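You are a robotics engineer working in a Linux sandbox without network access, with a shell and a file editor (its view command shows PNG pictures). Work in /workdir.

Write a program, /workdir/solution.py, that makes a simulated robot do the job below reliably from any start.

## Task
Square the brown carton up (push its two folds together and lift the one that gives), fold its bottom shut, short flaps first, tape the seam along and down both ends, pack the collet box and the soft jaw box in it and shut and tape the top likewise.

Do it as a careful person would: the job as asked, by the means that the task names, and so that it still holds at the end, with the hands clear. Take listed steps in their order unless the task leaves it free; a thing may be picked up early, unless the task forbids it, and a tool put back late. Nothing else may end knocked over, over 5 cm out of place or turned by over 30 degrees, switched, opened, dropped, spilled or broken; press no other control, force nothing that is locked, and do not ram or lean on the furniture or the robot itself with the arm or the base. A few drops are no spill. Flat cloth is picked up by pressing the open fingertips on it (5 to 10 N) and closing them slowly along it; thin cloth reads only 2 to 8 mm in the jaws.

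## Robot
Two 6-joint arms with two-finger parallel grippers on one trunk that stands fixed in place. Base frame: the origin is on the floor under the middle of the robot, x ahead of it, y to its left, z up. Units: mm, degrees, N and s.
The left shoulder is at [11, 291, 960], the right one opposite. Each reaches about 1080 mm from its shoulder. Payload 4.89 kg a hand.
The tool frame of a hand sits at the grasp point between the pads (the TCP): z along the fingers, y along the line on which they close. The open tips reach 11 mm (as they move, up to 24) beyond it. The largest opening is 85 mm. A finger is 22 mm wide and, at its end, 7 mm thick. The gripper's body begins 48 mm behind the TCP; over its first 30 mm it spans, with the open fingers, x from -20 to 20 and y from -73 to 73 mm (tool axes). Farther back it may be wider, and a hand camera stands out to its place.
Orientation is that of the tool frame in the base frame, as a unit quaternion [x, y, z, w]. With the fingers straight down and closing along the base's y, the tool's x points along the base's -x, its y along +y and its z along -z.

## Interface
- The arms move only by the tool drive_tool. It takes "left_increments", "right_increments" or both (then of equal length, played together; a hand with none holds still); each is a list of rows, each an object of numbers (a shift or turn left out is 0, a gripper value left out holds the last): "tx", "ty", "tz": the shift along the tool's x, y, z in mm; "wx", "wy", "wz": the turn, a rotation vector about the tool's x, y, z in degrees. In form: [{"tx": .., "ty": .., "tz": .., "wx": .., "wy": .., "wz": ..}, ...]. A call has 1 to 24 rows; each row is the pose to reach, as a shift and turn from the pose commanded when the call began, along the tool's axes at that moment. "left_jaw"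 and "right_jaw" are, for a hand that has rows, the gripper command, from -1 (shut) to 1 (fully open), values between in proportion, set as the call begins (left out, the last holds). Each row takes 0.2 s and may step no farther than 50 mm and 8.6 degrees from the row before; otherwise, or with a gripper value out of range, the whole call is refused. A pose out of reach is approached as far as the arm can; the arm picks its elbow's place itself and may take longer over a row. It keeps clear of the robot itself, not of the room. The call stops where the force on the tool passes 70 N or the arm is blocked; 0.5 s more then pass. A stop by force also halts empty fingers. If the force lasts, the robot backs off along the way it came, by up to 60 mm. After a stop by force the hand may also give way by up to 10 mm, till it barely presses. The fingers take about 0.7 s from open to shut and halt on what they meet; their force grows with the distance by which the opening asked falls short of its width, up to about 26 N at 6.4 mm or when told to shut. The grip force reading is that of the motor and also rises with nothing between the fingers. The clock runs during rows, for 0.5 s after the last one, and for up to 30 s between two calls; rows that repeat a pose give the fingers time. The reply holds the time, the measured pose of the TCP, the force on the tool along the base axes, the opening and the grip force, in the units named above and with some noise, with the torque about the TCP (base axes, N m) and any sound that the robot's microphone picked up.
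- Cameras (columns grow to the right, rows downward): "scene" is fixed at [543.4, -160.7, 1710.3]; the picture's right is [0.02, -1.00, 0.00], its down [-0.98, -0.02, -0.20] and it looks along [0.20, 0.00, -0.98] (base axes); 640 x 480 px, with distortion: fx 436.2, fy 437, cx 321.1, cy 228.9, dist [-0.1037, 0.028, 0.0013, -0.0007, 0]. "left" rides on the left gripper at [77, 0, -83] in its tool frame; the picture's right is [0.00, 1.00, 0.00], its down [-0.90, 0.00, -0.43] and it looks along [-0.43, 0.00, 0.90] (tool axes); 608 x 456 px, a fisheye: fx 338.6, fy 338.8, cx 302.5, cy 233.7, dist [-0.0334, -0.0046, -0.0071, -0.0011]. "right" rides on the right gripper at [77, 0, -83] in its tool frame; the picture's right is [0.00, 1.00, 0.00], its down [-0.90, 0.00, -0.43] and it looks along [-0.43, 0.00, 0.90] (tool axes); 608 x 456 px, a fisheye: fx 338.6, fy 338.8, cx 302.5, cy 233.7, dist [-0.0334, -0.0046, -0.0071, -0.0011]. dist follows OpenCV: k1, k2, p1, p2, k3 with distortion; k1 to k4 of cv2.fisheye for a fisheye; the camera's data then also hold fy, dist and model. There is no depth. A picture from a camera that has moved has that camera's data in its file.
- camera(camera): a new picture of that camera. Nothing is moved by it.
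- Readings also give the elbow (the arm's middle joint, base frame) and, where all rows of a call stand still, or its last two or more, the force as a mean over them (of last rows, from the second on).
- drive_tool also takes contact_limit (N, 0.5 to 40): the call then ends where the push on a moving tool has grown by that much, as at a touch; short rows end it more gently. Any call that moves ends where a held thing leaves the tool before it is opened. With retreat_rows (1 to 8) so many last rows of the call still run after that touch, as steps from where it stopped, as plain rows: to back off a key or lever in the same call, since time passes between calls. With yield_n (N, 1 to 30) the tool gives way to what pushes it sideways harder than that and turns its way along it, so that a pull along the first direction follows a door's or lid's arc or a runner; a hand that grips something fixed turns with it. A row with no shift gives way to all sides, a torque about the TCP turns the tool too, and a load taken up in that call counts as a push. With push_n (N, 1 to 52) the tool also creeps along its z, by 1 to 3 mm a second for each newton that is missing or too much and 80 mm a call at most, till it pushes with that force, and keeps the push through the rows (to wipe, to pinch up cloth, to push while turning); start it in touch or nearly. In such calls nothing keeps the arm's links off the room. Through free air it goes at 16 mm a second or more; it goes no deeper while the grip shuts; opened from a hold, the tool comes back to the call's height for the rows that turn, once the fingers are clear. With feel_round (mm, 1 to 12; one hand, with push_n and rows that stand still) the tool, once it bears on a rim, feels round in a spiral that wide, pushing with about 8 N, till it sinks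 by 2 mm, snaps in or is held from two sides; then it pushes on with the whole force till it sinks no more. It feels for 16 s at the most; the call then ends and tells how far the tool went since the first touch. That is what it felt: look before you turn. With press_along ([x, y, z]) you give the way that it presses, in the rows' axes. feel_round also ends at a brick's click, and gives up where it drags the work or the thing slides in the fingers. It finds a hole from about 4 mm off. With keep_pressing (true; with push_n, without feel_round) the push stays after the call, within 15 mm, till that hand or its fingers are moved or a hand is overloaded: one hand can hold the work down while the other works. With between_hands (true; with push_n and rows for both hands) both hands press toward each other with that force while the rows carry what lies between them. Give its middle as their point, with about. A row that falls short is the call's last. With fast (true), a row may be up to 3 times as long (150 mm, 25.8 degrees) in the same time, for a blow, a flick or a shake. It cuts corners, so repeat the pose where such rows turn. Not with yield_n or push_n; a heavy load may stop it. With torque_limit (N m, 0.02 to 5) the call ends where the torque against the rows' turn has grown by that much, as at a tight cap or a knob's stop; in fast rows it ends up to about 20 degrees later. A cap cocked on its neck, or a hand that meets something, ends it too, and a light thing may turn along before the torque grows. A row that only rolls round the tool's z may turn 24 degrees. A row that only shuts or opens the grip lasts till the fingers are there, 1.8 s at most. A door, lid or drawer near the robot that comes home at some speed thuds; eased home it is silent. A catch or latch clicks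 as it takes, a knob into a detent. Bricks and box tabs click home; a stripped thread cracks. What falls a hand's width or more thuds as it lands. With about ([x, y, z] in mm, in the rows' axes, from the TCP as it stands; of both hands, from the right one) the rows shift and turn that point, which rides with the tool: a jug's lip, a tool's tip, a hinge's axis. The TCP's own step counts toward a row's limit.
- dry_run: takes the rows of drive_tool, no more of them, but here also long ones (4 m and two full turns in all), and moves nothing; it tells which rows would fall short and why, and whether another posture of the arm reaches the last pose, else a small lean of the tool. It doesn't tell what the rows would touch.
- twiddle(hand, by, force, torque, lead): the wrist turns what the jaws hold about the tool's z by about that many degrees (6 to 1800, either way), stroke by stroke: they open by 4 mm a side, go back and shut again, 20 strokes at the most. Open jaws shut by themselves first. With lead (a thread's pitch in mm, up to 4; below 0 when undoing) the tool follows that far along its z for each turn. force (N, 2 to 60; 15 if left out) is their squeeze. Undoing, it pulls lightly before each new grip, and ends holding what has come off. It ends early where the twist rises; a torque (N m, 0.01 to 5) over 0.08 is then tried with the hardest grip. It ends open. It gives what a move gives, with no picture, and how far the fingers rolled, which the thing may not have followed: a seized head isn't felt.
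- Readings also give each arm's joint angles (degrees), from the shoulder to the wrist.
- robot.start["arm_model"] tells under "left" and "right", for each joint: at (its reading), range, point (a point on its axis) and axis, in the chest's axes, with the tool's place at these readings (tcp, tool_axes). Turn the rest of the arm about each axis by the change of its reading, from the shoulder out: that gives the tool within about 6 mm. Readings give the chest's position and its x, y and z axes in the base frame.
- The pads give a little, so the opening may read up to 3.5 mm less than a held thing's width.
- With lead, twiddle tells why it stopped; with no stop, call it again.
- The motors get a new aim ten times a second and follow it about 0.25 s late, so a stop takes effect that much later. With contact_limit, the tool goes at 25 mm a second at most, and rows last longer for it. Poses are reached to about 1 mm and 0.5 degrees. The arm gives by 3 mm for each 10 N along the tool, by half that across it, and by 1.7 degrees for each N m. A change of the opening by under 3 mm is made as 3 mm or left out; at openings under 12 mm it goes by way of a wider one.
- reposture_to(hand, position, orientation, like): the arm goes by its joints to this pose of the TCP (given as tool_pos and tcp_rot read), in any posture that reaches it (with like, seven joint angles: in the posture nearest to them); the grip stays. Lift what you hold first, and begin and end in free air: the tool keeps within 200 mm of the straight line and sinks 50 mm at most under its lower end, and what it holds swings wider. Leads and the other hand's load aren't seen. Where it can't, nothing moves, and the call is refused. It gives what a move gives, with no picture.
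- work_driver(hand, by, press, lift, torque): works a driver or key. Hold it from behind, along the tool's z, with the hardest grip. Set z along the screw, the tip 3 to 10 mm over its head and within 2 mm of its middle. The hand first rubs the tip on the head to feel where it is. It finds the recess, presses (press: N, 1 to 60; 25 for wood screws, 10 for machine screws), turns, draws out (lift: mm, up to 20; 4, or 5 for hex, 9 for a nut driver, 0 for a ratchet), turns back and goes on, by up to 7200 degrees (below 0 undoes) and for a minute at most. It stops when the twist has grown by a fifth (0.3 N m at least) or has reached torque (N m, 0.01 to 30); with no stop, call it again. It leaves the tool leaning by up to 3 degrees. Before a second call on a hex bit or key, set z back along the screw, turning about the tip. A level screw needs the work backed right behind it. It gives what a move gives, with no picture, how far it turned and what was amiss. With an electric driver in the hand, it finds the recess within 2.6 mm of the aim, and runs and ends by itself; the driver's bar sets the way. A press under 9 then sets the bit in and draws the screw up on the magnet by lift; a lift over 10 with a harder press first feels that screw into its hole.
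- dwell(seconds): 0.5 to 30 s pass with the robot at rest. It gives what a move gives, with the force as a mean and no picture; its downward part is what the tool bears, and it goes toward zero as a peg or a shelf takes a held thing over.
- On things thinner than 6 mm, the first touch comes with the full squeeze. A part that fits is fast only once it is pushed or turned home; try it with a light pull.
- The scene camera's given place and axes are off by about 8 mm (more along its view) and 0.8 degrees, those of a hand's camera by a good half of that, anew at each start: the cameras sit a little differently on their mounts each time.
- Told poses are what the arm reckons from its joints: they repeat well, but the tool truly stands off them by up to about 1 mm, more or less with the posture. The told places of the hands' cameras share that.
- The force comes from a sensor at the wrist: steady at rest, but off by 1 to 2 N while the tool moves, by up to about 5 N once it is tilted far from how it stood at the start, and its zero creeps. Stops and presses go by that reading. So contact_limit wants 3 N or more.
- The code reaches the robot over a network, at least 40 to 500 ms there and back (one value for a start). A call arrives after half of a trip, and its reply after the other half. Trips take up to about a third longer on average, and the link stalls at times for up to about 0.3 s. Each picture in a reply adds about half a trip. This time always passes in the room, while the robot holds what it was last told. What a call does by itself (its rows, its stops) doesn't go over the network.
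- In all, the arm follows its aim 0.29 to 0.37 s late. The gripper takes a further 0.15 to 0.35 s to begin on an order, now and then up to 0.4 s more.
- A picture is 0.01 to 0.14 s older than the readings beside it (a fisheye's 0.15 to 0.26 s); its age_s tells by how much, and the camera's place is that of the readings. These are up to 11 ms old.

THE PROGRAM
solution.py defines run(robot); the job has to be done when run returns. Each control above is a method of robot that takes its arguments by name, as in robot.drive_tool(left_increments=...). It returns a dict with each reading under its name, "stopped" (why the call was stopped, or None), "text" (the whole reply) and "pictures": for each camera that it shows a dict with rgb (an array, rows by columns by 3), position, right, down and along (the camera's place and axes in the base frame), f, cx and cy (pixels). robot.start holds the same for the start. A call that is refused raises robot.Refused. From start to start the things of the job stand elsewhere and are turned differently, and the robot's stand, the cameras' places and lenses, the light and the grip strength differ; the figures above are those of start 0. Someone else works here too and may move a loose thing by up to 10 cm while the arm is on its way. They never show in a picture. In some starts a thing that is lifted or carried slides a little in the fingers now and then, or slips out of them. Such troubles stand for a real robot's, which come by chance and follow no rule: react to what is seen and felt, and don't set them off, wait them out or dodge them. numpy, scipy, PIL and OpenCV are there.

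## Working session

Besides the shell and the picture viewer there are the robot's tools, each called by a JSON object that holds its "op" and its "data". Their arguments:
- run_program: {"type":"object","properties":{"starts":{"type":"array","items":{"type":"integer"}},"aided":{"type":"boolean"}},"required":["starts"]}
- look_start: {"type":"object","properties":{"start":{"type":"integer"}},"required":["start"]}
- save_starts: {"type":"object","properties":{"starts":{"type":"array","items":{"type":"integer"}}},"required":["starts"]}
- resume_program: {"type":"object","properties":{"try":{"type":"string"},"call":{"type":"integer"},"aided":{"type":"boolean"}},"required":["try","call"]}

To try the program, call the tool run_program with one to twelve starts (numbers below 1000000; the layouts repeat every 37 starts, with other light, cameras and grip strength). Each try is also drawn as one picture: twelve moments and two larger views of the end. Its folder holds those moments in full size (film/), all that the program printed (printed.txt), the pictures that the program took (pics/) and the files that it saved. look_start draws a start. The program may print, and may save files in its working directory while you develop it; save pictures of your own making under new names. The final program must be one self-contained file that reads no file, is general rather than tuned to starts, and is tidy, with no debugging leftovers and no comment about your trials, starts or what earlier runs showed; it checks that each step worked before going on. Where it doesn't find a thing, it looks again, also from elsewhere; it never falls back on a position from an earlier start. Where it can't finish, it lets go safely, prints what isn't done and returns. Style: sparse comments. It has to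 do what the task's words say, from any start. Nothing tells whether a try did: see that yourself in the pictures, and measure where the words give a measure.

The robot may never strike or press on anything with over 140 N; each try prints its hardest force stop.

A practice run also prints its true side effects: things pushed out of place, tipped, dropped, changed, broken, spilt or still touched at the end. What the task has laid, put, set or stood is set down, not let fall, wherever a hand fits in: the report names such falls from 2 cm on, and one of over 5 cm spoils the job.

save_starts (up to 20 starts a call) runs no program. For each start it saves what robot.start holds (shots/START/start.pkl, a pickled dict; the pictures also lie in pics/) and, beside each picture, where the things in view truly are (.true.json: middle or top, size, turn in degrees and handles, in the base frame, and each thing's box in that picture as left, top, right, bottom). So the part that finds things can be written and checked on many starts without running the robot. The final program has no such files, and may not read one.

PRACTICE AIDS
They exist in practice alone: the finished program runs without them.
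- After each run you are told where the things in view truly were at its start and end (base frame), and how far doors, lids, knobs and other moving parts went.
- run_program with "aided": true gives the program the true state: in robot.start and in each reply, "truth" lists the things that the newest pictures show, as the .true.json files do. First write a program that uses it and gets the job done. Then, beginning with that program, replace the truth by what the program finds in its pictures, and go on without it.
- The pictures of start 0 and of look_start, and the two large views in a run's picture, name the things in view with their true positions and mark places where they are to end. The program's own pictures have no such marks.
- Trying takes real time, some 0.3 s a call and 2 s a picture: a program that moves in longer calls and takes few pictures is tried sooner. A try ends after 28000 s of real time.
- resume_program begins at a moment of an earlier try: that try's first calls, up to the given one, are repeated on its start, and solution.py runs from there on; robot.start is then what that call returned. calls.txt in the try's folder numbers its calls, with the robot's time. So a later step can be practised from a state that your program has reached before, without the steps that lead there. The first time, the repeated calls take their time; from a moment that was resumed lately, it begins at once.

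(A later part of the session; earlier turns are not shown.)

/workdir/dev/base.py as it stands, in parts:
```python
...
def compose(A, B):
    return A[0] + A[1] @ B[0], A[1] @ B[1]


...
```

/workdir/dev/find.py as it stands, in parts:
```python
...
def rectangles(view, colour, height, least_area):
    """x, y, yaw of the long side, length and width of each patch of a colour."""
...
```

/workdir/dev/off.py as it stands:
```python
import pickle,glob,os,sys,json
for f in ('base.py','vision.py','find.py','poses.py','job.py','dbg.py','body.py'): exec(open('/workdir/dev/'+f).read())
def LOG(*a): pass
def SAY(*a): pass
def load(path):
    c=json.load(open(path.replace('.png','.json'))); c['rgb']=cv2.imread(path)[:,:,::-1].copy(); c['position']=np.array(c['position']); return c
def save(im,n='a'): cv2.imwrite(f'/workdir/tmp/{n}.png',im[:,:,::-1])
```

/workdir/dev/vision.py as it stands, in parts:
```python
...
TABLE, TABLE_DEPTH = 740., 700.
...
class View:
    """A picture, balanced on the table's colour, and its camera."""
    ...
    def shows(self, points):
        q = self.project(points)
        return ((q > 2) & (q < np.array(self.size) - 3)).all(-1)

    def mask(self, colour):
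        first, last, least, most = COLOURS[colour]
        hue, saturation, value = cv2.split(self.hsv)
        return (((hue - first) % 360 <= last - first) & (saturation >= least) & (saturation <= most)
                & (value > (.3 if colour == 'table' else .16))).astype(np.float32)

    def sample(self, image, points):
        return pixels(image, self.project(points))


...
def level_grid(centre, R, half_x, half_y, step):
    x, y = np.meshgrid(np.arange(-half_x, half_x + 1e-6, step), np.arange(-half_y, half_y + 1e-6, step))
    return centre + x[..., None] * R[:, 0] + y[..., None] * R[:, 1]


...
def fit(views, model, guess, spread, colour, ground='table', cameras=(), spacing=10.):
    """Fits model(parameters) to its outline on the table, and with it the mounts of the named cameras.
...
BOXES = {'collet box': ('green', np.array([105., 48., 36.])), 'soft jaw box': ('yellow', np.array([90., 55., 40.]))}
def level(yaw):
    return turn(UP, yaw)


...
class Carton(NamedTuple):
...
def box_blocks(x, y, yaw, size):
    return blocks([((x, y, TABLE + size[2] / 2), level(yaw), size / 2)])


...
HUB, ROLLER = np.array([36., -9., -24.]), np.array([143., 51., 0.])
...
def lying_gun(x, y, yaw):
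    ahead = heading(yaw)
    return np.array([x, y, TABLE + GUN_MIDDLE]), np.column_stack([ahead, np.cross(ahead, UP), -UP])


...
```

```bash
cd /workdir; grep -h -E "squeezed" runs/04[35]_*/log.txt | cut -c1-100; grep -h -E "^flat|dragged" runs/045_start20[0145]*/log.txt runs/045_start21[02]*/log.txt | cut -c1-80; ls runs/045_start209/pics | head -50 | tr '\n' ' '
```

```text
  squeezed t236 L [-40.9   0.3  10.1] R [38.3  0.4  0.7] lw=4 c=[621, -116, 742] y=-46 t=0
  squeezed t190 L [-37.6   1.5  10.4] R [34.6 -0.3  0. ] lw=4 c=[693, -41, 742] y=-43 t=0
  squeezed t181 L [-39.    0.6   8.4] R [34.8 -0.1 -0.1] lw=4 c=[659, 61, 742] y=-42 t=0
  squeezed t122 L [-40.1  -0.9   7.8] R [36.5 -0.3  0.1] lw=3 c=[676, -81, 742] y=-48 t=0
  squeezed t161 L [-39.5   0.6   8.6] R [36.6 -0.   0.5] lw=4 c=[621, -111, 742] y=-45 t=0
  squeezed t192 L [-41.6   0.4  10.9] R [37.9  0.1  0. ] lw=3 c=[664, -10, 742] y=-47 t=0
  squeezed t171 L [-39.3   0.1   9.4] R [35.1 -0.6  1. ] lw=4 c=[694, -41, 742] y=-47 t=0
  squeezed t151 L [-37.3   0.9   9.4] R [35.8  0.8 -0.3] lw=3 c=[689, -26, 742] y=-45 t=0
  squeezed t222 L [-36.1   0.9   7.1] R [35.6  0.2 -0.1] lw=2 c=[617, -86, 743] y=-48 t=1
  squeezed t269 L [-41.    1.8  10.8] R [36.8  0.8  0. ] lw=4 c=[612, -89, 742] y=-45 t=0
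  squeezed t156 L [-41.2  -0.    9.5] R [36.8 -0.3  0.6] lw=3 c=[642, -93, 742] y=-50 t=0
  squeezed t157 L [-39.5  -0.   13.4] R [35.6 -0.5  0.6] lw=4 c=[656, -83, 742] y=-45 t=0
  squeezed t159 L [-41.1  -1.5   9.7] R [38.3 -0.5  0.3] lw=2 c=[696, -37, 742] y=-49 t=0
  squeezed t204 L [-43.6   1.1  10.5] R [39.2 -0.4  0.8] lw=4 c=[690, -37, 742] y=-46 t=0
  squeezed t174 L [-41.7  -0.7   9.9] R [38.6  0.4 -0.3] lw=3 c=[645, -59, 742] y=-44 t=0
  squeezed t138 L [-39.9   2.1   8.3] R [37.1 -0.4 -0.1] lw=4 c=[703, -33, 742] y=-47 t=0
flat t158 n74 [760.9 -14. ] -62.04 
  dragged 760.5 t165 L [-0.1 -0.1  0.6] R [-0.1  1.   6.9] lw=2 c=[670, -3, 742]
flat t169 n81 [715.4 -56.2] -50.16 
  dragged 760.3 t175 L [-0.6 -0.1 -0.1] R [-0.6  1.8  6.2] lw=2 c=[664, -9, 742]
flat t179 n88 [712.3 -59.7] -47.33 
flat t133 n58 [ 842.6 -184.4] -49.55 
  dragged 760.2 t141 L [-0.1 -0.3  0.2] R [ 1.6 -0.8  5.8] lw=2 c=[712, -49, 742
flat t146 n65 [ 756.1 -102.9] -50.63 
  dragged 759.9 t153 L [ 0.  -0.7  0. ] R [ 0.3 -2.3  5.9] lw=2 c=[694, -41, 742
flat t157 n72 [741.7 -91. ] -46.58 
flat t130 n59 [ 726.5 -172.9] -66.19 
  dragged 758.9 t138 L [-0.4  0.4 -0.3] R [-0.3 -0.7  5.9] lw=2 c=[642, -93, 742
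flat t142 n66 [ 686.9 -146.2] -49.45 
flat t130 n58 [ 767.3 -181.5] -45.2 
  dragged 759.6 t137 L [-0.1  0.3  0.2] R [2.1 0.6 4.1] lw=2 c=[656, -82, 742] y
flat t142 n65 [ 705.7 -131.9] -44.59 
flat t137 n58 [ 802.3 -216.7] -46.39 
  dragged 760.8 t146 L [ 0.5 -0.1  0. ] R [1.3 0.1 6.1] lw=2 c=[655, -71, 742] y
flat t150 n65 [ 703.9 -120.9] -46.01 
  dragged 760.8 t157 L [ 0.1 -0.1 -0.2] R [ 0.6 -0.9  6.1] lw=2 c=[645, -58, 742
flat t161 n72 [ 695.2 -107.5] -45.31 
flat t111 n45 [849.1 -58.7] -47.69 
  dragged 759.6 t119 L [-0.4 -0.3 -0.1] R [0.8 2.1 6.2] lw=2 c=[703, -32, 742] y
flat t124 n52 [750.9 -83.3] -47.5 
000_left.json 000_left.png 000_right.json 000_right.png 000_scene.json 000_scene.png 002_scene.json 002_scene.png 006_left.json 006_left.png 010_left.json 010_left.png 014_left.json 014_left.png 021_right.json 021_right.png 025_right.json 025_right.png 029_right.json 029_right.png 033_scene.json 033_scene.png 037_left.json 037_left.png 040_scene.json 040_scene.png 044_left.json 044_left.png 046_scene.json 046_scene.png 050_left.json 050_left.png 052_scene.json 052_scene.png 061_left.json 061_left.png 063_scene.json 063_scene.png 066_left.json 066_left.png 069_scene.json 069_scene.png 072_left.json 072_left.png 075_scene.json 075_scene.png 083_left.json 083_left.png 085_scene.json 085_scene.png 
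```

```bash
cd /workdir; python3 - <<'E'
exec(open('/workdir/dev/off.py').read())
ims=[]
for run,n in (('045_start209','037'),('045_start212',None)):
    st=pickle.load(open(f'/workdir/runs/{run}/s1.pkl','rb'))
    p=f'/workdir/runs/{run}/pics/{n}_left.png' if n else sorted(glob.glob(f'/workdir/runs/{run}/pics/*_left.png'))[-1]
    v=View('left',load(p),st['mounts']); size=BOXES['soft jaw box'][1]
    for x,y,yaw,l,w in rectangles(v,'yellow',25,1500):
        print(run,np.array([x,y,yaw,l,w]),[fit([v],lambda p: box_blocks(*p,s),[x,y,yaw],[50,50,20],'yellow',spacing=5.) for s in (size,size[[0,2,1]])])
    b=st['boxes']['soft jaw box'][0]
    g=level_grid(np.array([*b[:2],TABLE+40]),level(b[2]),40,22,2); h=v.sample(v.hsv,g).reshape(-1,3)
    print(np.percentile(h,[10,30,50,70,90],axis=0).T*[[1],[100],[100]])
    m=v.mask('yellow')
    ims.append(np.hstack([v.data['rgb'],np.dstack([m,v.mask('table')*.5,v.mask('brown')]).clip(0,1)*255]).astype(np.uint8))
save(np.vstack(ims))
E
```

```text
[[54.3 58.4 60.3 61.2 62. ]
 [37.1 39.6 41.6 43.8 47.8]
 [57.8 72.3 80.1 80.9 81.4]]
[[60.7 67.7 69.8 70.4 71.2]
 [36.2 38.5 40.6 42.1 45.3]
 [51.5 64.1 72.2 72.8 73. ]]
```

View /workdir/tmp/a.png

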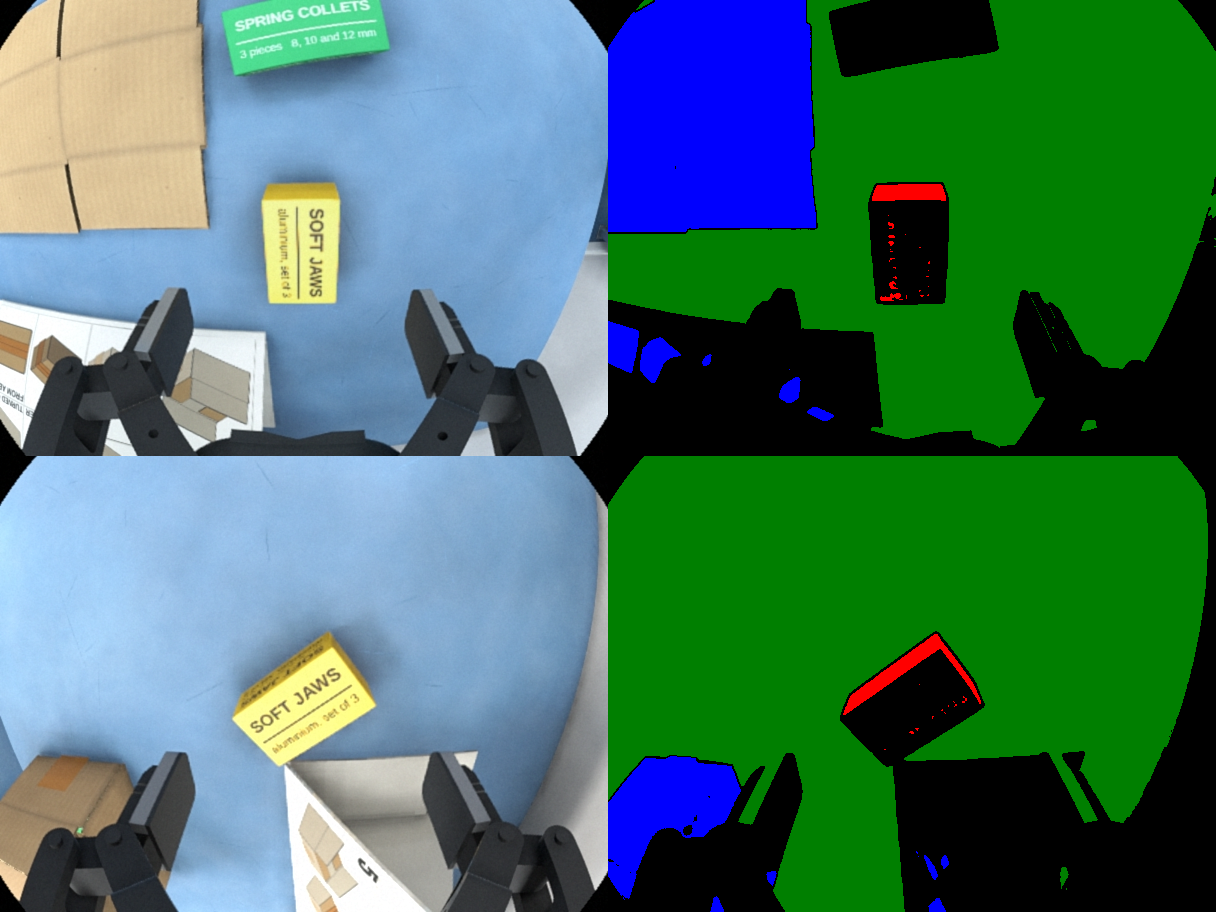

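```bash
cd /workdir; cat > tmp/col.py <<'E'
exec(open('/workdir/dev/off.py').read())
rows={}
for run in sorted(glob.glob('/workdir/runs/04[35]_*')):
    st=pickle.load(open(run+'/s1.pkl','rb')); n=st['calls']; c=Carton(*st['carton'])
    for p in sorted(glob.glob(run+'/pics/*.png')):
        k,cam=os.path.basename(p)[:-4].split('_')[:2]
        if int(k)>n+4 or int(k)==0: continue
        v=View(cam,load(p),st['mounts'])
        G={name:level_grid(np.array([*b[0][:2],TABLE+b[1][2]]),level(b[0][2]),40,20,2) for name,b in st['boxes'].items()}
        G['carton']=level_grid(np.array([*c.xy,TABLE+10]),level(c.yaw),60,40,4)
        G['hub']=level_grid(compose(lying_gun(*st['gun']),(HUB,np.eye(3)))[0],np.eye(3),18,18,2)
        for name,g in G.items():
            if not v.shows(g).all(): continue
            h=v.sample(v.hsv,g).reshape(-1,3).copy(); h[:,0]=(h[:,0]+60)%360-60
            m=np.median(h,0)
            exp={'carton':(15,60),'hub':(-30,20),'collet box':(100,185),'soft jaw box':(35,100)}[name]
            if exp[0]<m[0]<exp[1] and m[1]>.12 and m[2]>.25 and np.percentile(h[:,0],85)<exp[1]: rows.setdefault((name,'scene' if cam=='scene' else 'hand'),[]).append((*np.percentile(h[:,0],[20,80]),*np.percentile(h[:,1],[25,80])*100,m[2]*100,int(run.split('start')[1])))
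for k,r in sorted(rows.items()):
    r=np.array(r); print(k,len(r),'hue lo',np.sort(r[:,0])[[0,2]],'hi',np.sort(r[:,1])[[-3,-1]],'sat lo',np.sort(r[:,2])[[0,2]],'hi',np.sort(r[:,3])[[-3,-1]],'val',r[:,4].min().round(),r[:,4].max().round())
r=np.array(rows['soft jaw box','hand']); print(r[np.argsort(r[:,2])][::4,[0,1,2,5]].round().tolist())
r=np.array(rows['carton','hand']); print(r[np.argsort(-r[:,1])][:8].round().tolist())
E
python3 tmp/col.py
```

```text
('carton', 'hand') 90 hue lo [33.9 34.8] hi [42.4 42.8] sat lo [28.2 29. ] hi [38.  39.6] val 62.0 80.0
('carton', 'scene') 22 hue lo [34.5 35.4] hi [38.3 39.5] sat lo [32.2 32.7] hi [39.8 40. ] val 65.0 78.0
('collet box', 'hand') 48 hue lo [144.2 144.7] hi [150.7 154.7] sat lo [40.6 42.3] hi [74.1 74.8] val 66.0 83.0
('collet box', 'scene') 22 hue lo [143.4 143.5] hi [149.6 151. ] sat lo [47.9 48.7] hi [68.3 69.8] val 72.0 83.0
('hub', 'hand') 37 hue lo [1.  1.3] hi [3.2 3.5] sat lo [54.9 56.8] hi [69.8 71. ] val 63.0 95.0
('hub', 'scene') 17 hue lo [0.4 0.5] hi [2.4 3.3] sat lo [48.4 50.9] hi [64.4 65.3] val 70.0 84.0
('soft jaw box', 'hand') 32 hue lo [47.  47.5] hi [67.4 70.7] sat lo [36.2 40.9] hi [77.8 79.5] val 68.0 98.0
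('soft jaw box', 'scene') 22 hue lo [46.8 47.7] hi [58.5 64. ] sat lo [50.5 61.4] hi [77.1 79.8] val 76.0 100.0
[[59.0, 67.0, 36.0, 212.0], [54.0, 60.0, 53.0, 200.0], [53.0, 57.0, 57.0, 100.0], [52.0, 55.0, 61.0, 202.0], [50.0, 52.0, 63.0, 60.0], [49.0, 50.0, 67.0, 201.0], [49.0, 50.0, 71.0, 97.0], [49.0, 50.0, 73.0, 60.0]]
[[41.0, 43.0, 29.0, 30.0, 66.0, 212.0], [41.0, 43.0, 28.0, 29.0, 62.0, 212.0], [41.0, 42.0, 29.0, 30.0, 63.0, 212.0], [40.0, 41.0, 31.0, 31.0, 67.0, 209.0], [39.0, 40.0, 30.0, 31.0, 69.0, 209.0], [39.0, 40.0, 31.0, 31.0, 66.0, 209.0], [39.0, 40.0, 32.0, 33.0, 66.0, 207.0], [39.0, 40.0, 35.0, 35.0, 68.0, 60.0]]
```

```bash
cd /workdir; ls; wc -l dev/*.py
```

```text
dev
pics
runs
shots
solution.py
start0
tmp
   258 dev/base.py
    15 dev/body.py
    26 dev/cam.py
    28 dev/dbg.py
    20 dev/e1.py
    12 dev/e10.py
    21 dev/e11.py
    23 dev/e12.py
    20 dev/e13.py
    16 dev/e14.py
    21 dev/e15.py
    31 dev/e16.py
    26 dev/e17.py
    22 dev/e18.py
    12 dev/e19.py
    22 dev/e2.py
    10 dev/e20.py
    26 dev/e21.py
    11 dev/e3.py
    26 dev/e4.py
    21 dev/e5.py
    22 dev/e6.py
    18 dev/e7.py
    24 dev/e8.py
    21 dev/e9.py
    44 dev/ex.py
     6 dev/final.py
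   129 dev/find.py
   711 dev/job.py
   639 dev/job_old.py
    28 dev/kin.py
    69 dev/lib0.py
    96 dev/mock.py
     7 dev/off.py
     1 dev/plan.py
    63 dev/poses.py
    16 dev/run.py
    14 dev/sheet.py
    18 dev/t.py
    24 dev/tail.py
    20 dev/tools.py
   271 dev/vision.py
    12 dev/x1.py
    16 dev/x2.py
    22 dev/x3.py
    26 dev/x4.py
    27 dev/x5.py
  3011 total
```

```bash
cd /workdir/dev; cat base.py vision.py
```

```text
import re
from contextlib import suppress
from typing import NamedTuple

import numpy as np
import cv2
from scipy.spatial.transform import Rotation

UP = np.array([0., 0., 1.])
HANDS = ('left', 'right')
SIDES = {'left': -1, 'right': 1}
TIP = 23.5          # shut fingertips beyond the TCP


class Trouble(Exception):
    pass


# ---------------------------------------------------------------- geometry

def unit(v):
    v = np.asarray(v, float)
    return v / np.linalg.norm(v)


def cosd(a):
    return np.cos(np.radians(a))


def sind(a):
    return np.sin(np.radians(a))


def heading(yaw):
    return np.array([cosd(yaw), sind(yaw), 0.])


def wrap(angle, period=360):
    return (angle + period / 2) % period - period / 2


def turn(axis, angle):
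    return Rotation.from_rotvec(unit(axis) * np.radians(angle)).as_matrix()


def axes(z, x):
    z = unit(z)
    x = unit(x - z * (x @ z))
    return np.column_stack([x, np.cross(z, x), z])


def leaning(side, lean):
    """Tool axes with the wrist leaning toward `side` and the camera on that side."""
    return axes(-UP * cosd(lean) - side * sind(lean), side * cosd(lean) - UP * sind(lean))


def placed(point, R, offset):
    """The pose that puts the tool point `offset` at `point`."""
    return np.asarray(point, float) - R @ np.asarray(offset, float), R


def shifted(pose, by):
    return pose[0] + by, pose[1]


def compose(A, B):
    return A[0] + A[1] @ B[0], A[1] @ B[1]


def inverse(A):
    return -A[1].T @ A[0], A[1].T


def backed(pose, by):
    return pose[0] - pose[1][:, 2] * by, pose[1]


def angle_between(A, B):
    return np.degrees(Rotation.from_matrix(A.T @ B).magnitude())


# ---------------------------------------------------------------- kinematics

MIRROR = np.diag([1., -1., 1.])
SHOULDER = np.array([60., -420., 960.])
UPPER, FORE, SIDE, WRIST, HAND = 425., 392., 134., 100., 242.
LIMITS = np.array([[-170, 170], [-95, 112], [2, 164], [-66, 273], [0, 170], [-175, 175]], float)


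def solve(hand, pose):
    """Joint angles, the stretch from shoulder to wrist, and the points of the arm."""
    p, R = pose
    if hand == 'left':
        p, R = MIRROR @ p, MIRROR @ R @ MIRROR
    z = R[:, 2]
    w = p - HAND * z - SHOULDER
    q1 = np.arctan2(w[1], w[0]) - np.arcsin(min(1., SIDE / np.hypot(w[0], w[1])))
    out = np.array([np.cos(q1), np.sin(q1), 0.])
    side = np.cross(UP, out)
    link = unit(np.cross(z, side) + 1e-9)
    w1 = w - WRIST * link
    stretch = np.hypot(w1 @ out, w1[2])
    q3 = np.arccos(np.clip((stretch ** 2 - UPPER ** 2 - FORE ** 2) / (2 * UPPER * FORE), -1, 1))
    q2 = np.arctan2(w1 @ out, w1[2]) - np.arctan2(FORE * np.sin(q3), UPPER + FORE * np.cos(q3))
    q4 = q2 + q3 + np.pi / 2 - np.arctan2(link @ out, link[2])
    q5 = np.arccos(np.clip(z @ side, -1, 1))
    q6 = np.arctan2(R[:, 0] @ np.cross(link, z), -R[:, 0] @ link)
    q = np.degrees([q1, q2, q3, q4, q5, q6])
    q[3] = wrap(q[3] - 103.5) + 103.5
    elbow = UPPER * (out * np.sin(q2) + UP * np.cos(q2))
    points = SHOULDER + np.array([138 * side, elbow + 138 * side, elbow + 7 * side, w1 - 127 * side,
                                  w1, w, w + WRIST * z, w + HAND * z])
    return q, stretch, points @ MIRROR if hand == 'left' else points


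def tool_axes(hand, q):
    out = heading(q[0])
    side = np.cross(UP, out)
    pitch = q[1] + q[2] + 90 - q[3]
    link = out * sind(pitch) + UP * cosd(pitch)
    z = cosd(q[4]) * side + sind(q[4]) * np.cross(side, link)
    R = axes(z, -cosd(q[5]) * link + sind(q[5]) * np.cross(link, z))
    return MIRROR @ R @ MIRROR if hand == 'left' else R


def slack(hand, pose):
    """Positive where the arm reaches the pose; about degrees or mm to spare."""
    q, stretch, _ = solve(hand, pose)
    return min((q - LIMITS[:, 0]).min(), (LIMITS[:, 1] - q).min(), q[4] - 8, UPPER + FORE - 2 - stretch)


def raised(hand, pose, height):
    """The pose taken up to a height, and drawn toward the shoulder if it is out of reach there."""
    p = pose[0] + UP * max(0., height - pose[0][2])
    toward = unit((SHOULDER * [1, SIDES[hand], 1] - p) * [1, 1, 0])
    options = [(p + toward * back, pose[1]) for back in range(0, int(p[2] - pose[0][2]) + 1, 10)]
    return next((option for option in options if slack(hand, option) > 5), options[0])


def swing(hand, start, goal):
    """A straight path whose turn follows the joints, so that none passes its end."""
    qa, qb = solve(hand, start)[0], solve(hand, goal)[0]
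    n = int(max(np.abs(qb - qa)[3:].max() / 12, angle_between(start[1], goal[1]) / 12)) + 1
    return [(start[0] + (goal[0] - start[0]) * s, tool_axes(hand, qa + (qb - qa) * s))
            for s in np.arange(1, n) / n] + [goal]


# ---------------------------------------------------------------- the arms

class Arms:
    def __init__(self, robot):
        self.robot = robot
        self.read = dict(robot.start)
        self.aim = {h: self.pose(h) for h in HANDS}
        self.zero = {h: np.zeros(3) for h in HANDS}
        self.heard = ''

    def pose(self, hand):
        return (np.array(self.read[hand + '_tool_pos'], float),
                Rotation.from_quat(self.read[hand + '_tcp_rot']).as_matrix())

    def point(self, hand, offset):
        p, R = self.pose(hand)
        return p + R @ np.asarray(offset, float)

    def force(self, hand):
        return np.array(self.read[hand + '_force'], float) - self.zero[hand]

    def width(self, hand):
        return float(self.read[hand + '_width'])

    def wait(self, seconds=.5):
        self.read.update(self.robot.dwell(seconds=seconds))

    def tare(self, *hands):
        self.wait()
        for h in hands:
            self.zero[h] = np.array(self.read[h + '_force'], float)

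    def picture(self, camera):
        self.read.update(self.robot.camera(camera=camera))
        return self.read['pictures'][camera]

    def rows(self, paths, step, twist):
        at = dict(self.aim)
        rows = {h: [] for h in paths}
        for i in range(max(len(p) for p in paths.values())):
            to = {h: p[min(i, len(p) - 1)] for h, p in paths.items()}
            n = max(max(np.linalg.norm(to[h][0] - at[h][0]) / step, angle_between(at[h][1], to[h][1]) / twist)
                    for h in paths)
            n = int(n - 1e-6) + 1
            for h in paths:
                spin = Rotation.from_matrix(at[h][1].T @ to[h][1]).as_rotvec()
                rows[h] += [(at[h][0] + (to[h][0] - at[h][0]) * s, at[h][1] @ Rotation.from_rotvec(spin * s).as_matrix())
                            for s in np.arange(1, n + 1) / n]
                at[h] = to[h]
        return rows

    def move(self, left=None, right=None, step=30., twist=7., jaws=None, carrying=(), **options):
        """Drives through poses; jaws are openings in mm. False if a touch, or the loss of what is carried, ended it."""
        paths = {h: p if isinstance(p, list) else [p] for h, p in zip(HANDS, (left, right)) if p is not None}
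        rows = self.rows(paths, step, twist)
        while any(rows.values()):
            call = dict(options)
            for h in rows:
                p0, R0 = self.aim[h]
                call[h + '_increments'] = [
                    dict(zip(('tx', 'ty', 'tz', 'wx', 'wy', 'wz'), map(float, [
                        *(R0.T @ (p - p0)), *Rotation.from_matrix(R0.T @ R).as_rotvec(degrees=True)])))
                    for p, R in rows[h][:24]]
                if jaws and h in jaws:
                    call[h + '_jaw'] = float(np.clip(jaws[h] / 42.5 - 1, -1, 1))
            reply = self.robot.drive_tool(**call)
            self.read.update(reply)
            self.heard += ' ' + (reply.get('heard') or '')
            DEBUG(self, reply)
            if reply['stopped']:
                self.settle(*HANDS)
                lost = 'left the tool' in reply['stopped']
                if 'as much as was asked' in reply['stopped'] or lost and any(h + ' hand' in reply['stopped'] for h in carrying):
                    return False
                if not lost:
                    raise Trouble('a move was stopped')
                done = max(int(re.search(r'row (\d+)', reply['stopped']).group(1)) - 1, 0)
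                rows = self.rows({h: rows[h][done:] for h in rows}, step, twist)
                continue
            for h in rows:
                self.aim[h], rows[h] = rows[h][:24][-1], rows[h][24:]
                if any(key.startswith(h + ' hand') for key in reply):
                    miss = np.linalg.norm(self.pose(h)[0] - self.aim[h][0]) + angle_between(self.pose(h)[1], self.aim[h][1])
                    if miss > 10:
                        self.settle(h)
                        raise Trouble(f'the {h} arm fell short')
        return True

    def settle(self, *hands):
        self.aim.update({h: self.pose(h) for h in hands})

    def grip(self, rows=3, **jaws):
        self.move(jaws=jaws, **{h: [self.aim[h]] * rows for h in jaws})

    def travel(self, height, jaws=None, carrying=(), **goals):
        """Up to `height`, across and down to the goals."""
        paths = {}
        self.settle(*goals)
        for h, goal in goals.items():
            a, b = raised(h, self.aim[h], height), raised(h, goal, height)
            paths[h] = a, swing(h, a, b), goal
        n = max(len(p[1]) for p in paths.values())
        paths = {h: [a] + [mid[(i * len(mid)) // n] for i in range(n)] + [goal] for h, (a, mid, goal) in paths.items()}
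        return self.move(jaws=jaws, step=45., twist=8., carrying=carrying, **paths)

    def come_down(self, height, jaws, **goals):
        """Travels to above the goals and lowers the hands gently."""
        self.travel(height, jaws, **{h: raised(h, goal, height) for h, goal in goals.items()})
        if not self.move(step=5, contact_limit=8, **goals):
            raise Trouble('a hand met something on its way down')
        self.tare(*goals)


# ---------------------------------------------------------------- pictures

TABLE, TABLE_DEPTH = 740., 700.
TABLE_COLOUR = np.array([104., 142., 177.])
COLOURS = {     # hue from, hue to, saturation from, saturation to
    'table': (185, 240, .17, 1), 'brown': (12, 47, .17, 1), 'card': (12, 47, .17, .56), 'tape': (15, 42, .58, 1),
    'yellow': (42, 100, .5, 1), 'green': (115, 180, .35, 1), 'red': (-25, 12, .35, 1),
    'warm': (-25, 47, .25, 1)}


class View:
    """A picture, balanced on the table's colour, and its camera."""

    def __init__(self, name, picture, mounts):
        self.name, self.data, self.mounts = name, picture, mounts
        self.size = picture['rgb'].shape[1::-1]
        self.rgb = picture['rgb'].astype(np.float32) / 255
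        patch = self.sample(self.rgb, level_grid(np.array([650., 0., TABLE]), np.eye(3), 450, 450, 10))
        hue, saturation, value = cv2.split(cv2.cvtColor(patch, cv2.COLOR_RGB2HSV))
        blue = (hue > 180) & (hue < 240) & (saturation > .17)
        if blue.sum() > 40:
            blue &= value > .75 * np.percentile(value[blue], 85)
            self.rgb *= (TABLE_COLOUR / 255 / np.median(patch[blue], axis=0)).astype(np.float32)
        self.hsv = cv2.cvtColor(cv2.GaussianBlur(self.rgb, (0, 0), .6), cv2.COLOR_RGB2HSV)

    def frame(self):
        told = np.column_stack([self.data[k] for k in ('right', 'down', 'along')])
        mount = self.mounts[self.name]
        return self.data['position'] + told @ mount[:3], told @ Rotation.from_rotvec(mount[3:], degrees=True).as_matrix()

    def project(self, points):
        eye, R = self.frame()
        x, y, z = np.moveaxis((points - eye) @ R, -1, 0)
        c, k = self.data, self.data['dist']
        if c['model'] == 'fisheye':
            r = np.hypot(x, y) + 1e-9
            t = np.arctan2(r, z)
            t2 = np.minimum(t, 1.2) ** 2
            s = t * (1 + t2 * (k[0] + t2 * (k[1] + t2 * (k[2] + t2 * k[3])))) / r
            x, y = x * s, y * s
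        else:
            x, y = x / np.maximum(z, 1.), y / np.maximum(z, 1.)
            r2 = np.minimum(x * x + y * y, 1.8)
            s = 1 + r2 * (k[0] + r2 * (k[1] + r2 * k[4]))
            x, y = (x * s + 2 * k[2] * x * y + k[3] * (r2 + 2 * x * x),
                    y * s + k[2] * (r2 + 2 * y * y) + 2 * k[3] * x * y)
        return np.stack([c['f'] * x + c['cx'], c['fy'] * y + c['cy']], -1)

    def shows(self, points):
        q = self.project(points)
        return ((q > 2) & (q < np.array(self.size) - 3)).all(-1)

    def mask(self, colour):
        first, last, least, most = COLOURS[colour]
        hue, saturation, value = cv2.split(self.hsv)
        return (((hue - first) % 360 <= last - first) & (saturation >= least) & (saturation <= most)
                & (value > (.3 if colour == 'table' else .16))).astype(np.float32)

    def sample(self, image, points):
        return pixels(image, self.project(points))


def pixels(image, q):
    q = q.astype(np.float32)
    flat = q.reshape(1, -1, 2) if q.ndim == 2 else q
    return cv2.remap(image, flat, None, cv2.INTER_LINEAR).reshape(q.shape[:-1] + image.shape[2:])


def level_grid(centre, R, half_x, half_y, step):
    x, y = np.meshgrid(np.arange(-half_x, half_x + 1e-6, step), np.arange(-half_y, half_y + 1e-6, step))
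    return centre + x[..., None] * R[:, 0] + y[..., None] * R[:, 1]


# ---------------------------------------------------------------- fitting shapes made of blocks

def blocks(parts):
    return tuple(np.array(column, float) for column in zip(*parts))


def hits(shape, eye, points):
    centres, Rs, halves = shape
    origin = np.einsum('mi,mij->mj', eye - centres, Rs)
    way = np.einsum('ni,mij->nmj', points - eye, Rs) + 1e-9
    a, b = (-halves - origin) / way, (halves - origin) / way
    return (np.minimum(a, b).max(-1) < np.maximum(a, b).min(-1)).any(-1)


def on_blocks(shape, index, local):
    centres, Rs, halves = shape
    return centres[index] + np.einsum('nij,nj->ni', Rs[index], local * halves[index])


def outline(view, shape, spacing):
    """Points of the blocks' edges on the outline in this view, and the way out of the shape at each."""
    index, local, along = [], [], []
    for i, half in enumerate(shape[2]):
        for k in range(3):
            n = int(2 * half[k] / spacing)
            for s in (np.arange(n) + .5) * 2 / max(n, 1) - 1:
                for corner in ((1, 1), (1, -1), (-1, 1), (-1, -1)):
                    index.append(i)
                    local.append(np.insert(np.array(corner, float), k, s))
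                    along.append(shape[1][i][:, k])
    index, local = np.array(index), np.array(local)
    eye = view.frame()[0]
    points = on_blocks(shape, index, local)
    out = np.cross(along, points - eye)
    out /= np.linalg.norm(out, axis=1, keepdims=True) + 1e-9
    covered = [hits(shape, eye, points + out * d) for d in (-5, -.3, .3, 5)]
    out[covered[2]] *= -1
    keep = (covered[0] == covered[1]) & (covered[2] == covered[3]) & (covered[1] != covered[2]) & view.shows(points)
    return index[keep], local[keep], np.array(along)[keep], out[keep]


def edges_near(view, field, points, along, out, reach):
    """Where the field falls through zero across each edge: pixels, normals, and which were found."""
    q = view.project(points)
    tangent, outward = view.project(points + along) - q, view.project(points + out) - q
    normal = tangent[:, ::-1] * [1, -1] / (np.linalg.norm(tangent, axis=1, keepdims=True) + 1e-9)
    scale = (normal * outward).sum(1)
    normal *= np.sign(scale)[:, None]
    span = max(2., reach * np.median(np.abs(scale)))
    t = np.arange(-span - 4, span + 4.01, .5)
    profile = pixels(field, q[:, None] + t[:, None] * normal[:, None])
    i = np.arange(8, len(t) - 8)
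    falls = ((profile[:, i] > 0) & (profile[:, i + 1] <= 0)
             & (sum(profile[:, i - d] for d in (3, 5, 7)) > 1.5) & (sum(profile[:, i + d] for d in (4, 6, 8)) < -1.5))
    best = i[np.where(falls, np.abs(t[i]), 1e3).argmin(1)]
    before, after = profile[np.arange(len(q)), best], profile[np.arange(len(q)), best + 1]
    shift = t[best] + .5 * before / np.maximum(before - after, 1e-6)
    wrong = (profile[:, len(t) // 2 - 7] < -.5) | (profile[:, len(t) // 2 + 7] > .5)
    return q + shift[:, None] * normal, normal, falls.any(1), wrong


def contrast(view, colour, ground):
    thing = view.mask(colour)
    return cv2.GaussianBlur(thing - (view.mask(ground) if ground else 1 - thing), (0, 0), .8)


def fit(views, model, guess, spread, colour, ground='table', cameras=(), spacing=10.):
    """Fits model(parameters) to its outline on the table, and with it the mounts of the named cameras.
    Returns the parameters, the count of outline points that agree, and the share that contradict."""
    fields = [contrast(view, colour, ground) for view in views]
    mounts, guess, n = views[0].mounts, np.array(guess, float), len(guess)
    prior = np.concatenate([guess] + [np.zeros(6)] * len(cameras))
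    sigma = np.concatenate([spread] + [np.array([4, 4, 5, .5, .5, .5]) * (2 if c == 'scene' else 1) for c in cameras])
    x = np.concatenate([guess] + [mounts[c] for c in cameras])
    found = []

    def misses(y):
        mounts.update({c: y[n + 6 * i:n + 6 * i + 6] for i, c in enumerate(cameras)})
        shape = model(y[:n])
        return np.concatenate([((view.project(on_blocks(shape, index, local)) - q) * normal).sum(1)
                               for view, index, local, q, normal in found])

    for reach, soft in ((24, 8.), (14, 4.), (8, 2.), (4, 1.), (3, .8)):
        shape, found, against = model(x[:n]), [], 0
        for view, field in zip(views, fields):
            index, local, along, out = outline(view, shape, spacing)
            if len(index):
                q, normal, ok, wrong = edges_near(view, field, on_blocks(shape, index, local), along, out, reach)
                found.append((view, index[ok], local[ok], q[ok], normal[ok]))
                against += wrong.sum()
        if sum(len(f[1]) for f in found) < 8:
            return guess, 0, 1.
        for _ in range(3):
            r = misses(x)
            J = np.column_stack([(misses(x + d) - r) / .02 for d in np.eye(len(x)) * .02])
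            w = .3 / (1 + (r / soft) ** 2)
            x = x - np.linalg.solve(J.T @ (J * w[:, None]) + np.diag(sigma ** -2.), J.T @ (w * r) + (x - prior) / sigma ** 2)
    agree = int((np.abs(misses(x)) < 1.5).sum())
    return x[:n], agree, against / (agree + against + 1e-9)


# ---------------------------------------------------------------- the things

LONG, WIDE, HIGH, BOARD, FLAP = 100., 70., 50.5, 3.5, 70.      # half inside sizes, board, flap length
ON_FLAPS, ON_BOTTOM, ON_SIDE = HIGH + FLAP, HIGH + 2.5, WIDE + BOARD      # heights of the carton's middle
FLOOR = 45.     # the inside floor below the carton's middle
BOXES = {'collet box': ('green', np.array([105., 48., 36.])), 'soft jaw box': ('yellow', np.array([90., 55., 40.]))}


def level(yaw):
    return turn(UP, yaw)


def carton_blocks(centre, R, corner=90., upper=(0, 0, 0, 0), lower=(0, 0, 0, 0)):
    """R holds the long way, the way across and the tube's axis. Flaps: near, right, far, left."""
    a, b, c = R.T
    slant = a * cosd(corner) + b * sind(corner)
    parts = []
    for i, (along, half, middle) in enumerate(((a, LONG, -slant * WIDE), (slant, WIDE, a * LONG),
                                               (-a, LONG, slant * WIDE), (-slant, WIDE, -a * LONG))):
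        out, height = np.cross(along, c), HIGH - 4 * (i % 2)
        middle = centre + middle + out * BOARD / 2
        parts.append((middle, np.column_stack([along, c, out]), (half, height, BOARD / 2)))
        for end, fold in ((c, upper[i]), (-c, lower[i])):
            way = end * cosd(fold) - out * sind(fold)
            parts.append((middle + end * height + way * FLAP / 2, np.column_stack([along, way, np.cross(along, way)]),
                          (half - 3, FLAP / 2, BOARD / 2)))
    return blocks(parts)


def lying_carton(x, y, yaw, corner, **flaps):
    """On a long wall, with the `upper` flaps on the near side."""
    a = heading(yaw)
    centre = np.array([x, y, TABLE + BOARD + WIDE * sind(corner)])
    return carton_blocks(centre, np.column_stack([a, UP, np.cross(a, UP)]), corner, **flaps)


class Carton(NamedTuple):
    xy: np.ndarray
    yaw: float
    turns: int = 0      # quarter turns since it lay flat
    corner: float = 2.
    upper: tuple = (0, 0, 0, 0)
    lower: tuple = (0, 0, 0, 0)

    @property
    def centre(self):
        return np.array([*self.xy, TABLE + (ON_SIDE, ON_FLAPS, ON_SIDE, ON_BOTTOM)[self.turns]])

    @property
    def top(self):
        return self.centre[2] + (HIGH + FLAP * max(cosd(self.upper).max(), 0) if self.turns % 2 else ON_SIDE)

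    @property
    def ways(self):
        """Along it to the right, and across it away from the robot."""
        return heading(self.yaw), heading(self.yaw + 90)

    def turned(self):
        swapped = self._replace(upper=self.lower, lower=self.upper) if self.turns % 2 else self
        return swapped._replace(turns=self.turns + 1)

    def shape(self, p):
        if self.turns % 2:
            return carton_blocks(np.array([*p[:2], self.centre[2]]), level(p[2]), p[3], p[4:], self.lower)
        return lying_carton(*p[:4], upper=p[4:], lower=self.lower)

    def fitted(self, views, spacing=10.):
        p, agree, against = fit(views, self.shape, [*self.xy, self.yaw, self.corner, *self.upper],
                                [40, 40, 15, 8, 12, 12, 12, 12], 'brown', spacing=spacing)
        return self._replace(xy=p[:2], yaw=p[2], corner=p[3], upper=tuple(p[4:])), agree, against


def box_blocks(x, y, yaw, size):
    return blocks([((x, y, TABLE + size[2] / 2), level(yaw), size / 2)])


# The gun's frame: x from the handle to the nose, z along the roller, down as it lies.
HUB, ROLLER = np.array([36., -9., -24.]), np.array([143., 51., 0.])
HUB_RADIUS, ROLL_RADIUS, GUN_MIDDLE = 35.8, 53., 29.


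def disc(pose, centre, radius, half_thickness):
    p, R = pose
    return [(p + R @ centre, R @ level(k), (radius, radius * np.tan(np.radians(7.5)), half_thickness))
            for k in range(0, 180, 15)]


def lying_gun(x, y, yaw):
    ahead = heading(yaw)
    return np.array([x, y, TABLE + GUN_MIDDLE]), np.column_stack([ahead, np.cross(ahead, UP), -UP])


def gun_blocks(pose):
    p, R = pose
    return blocks(disc(pose, HUB * [1, 1, 0], ROLL_RADIUS, 24.) + [(p + R @ [-88, 18, 0], R, (62, 10, 15))])
```

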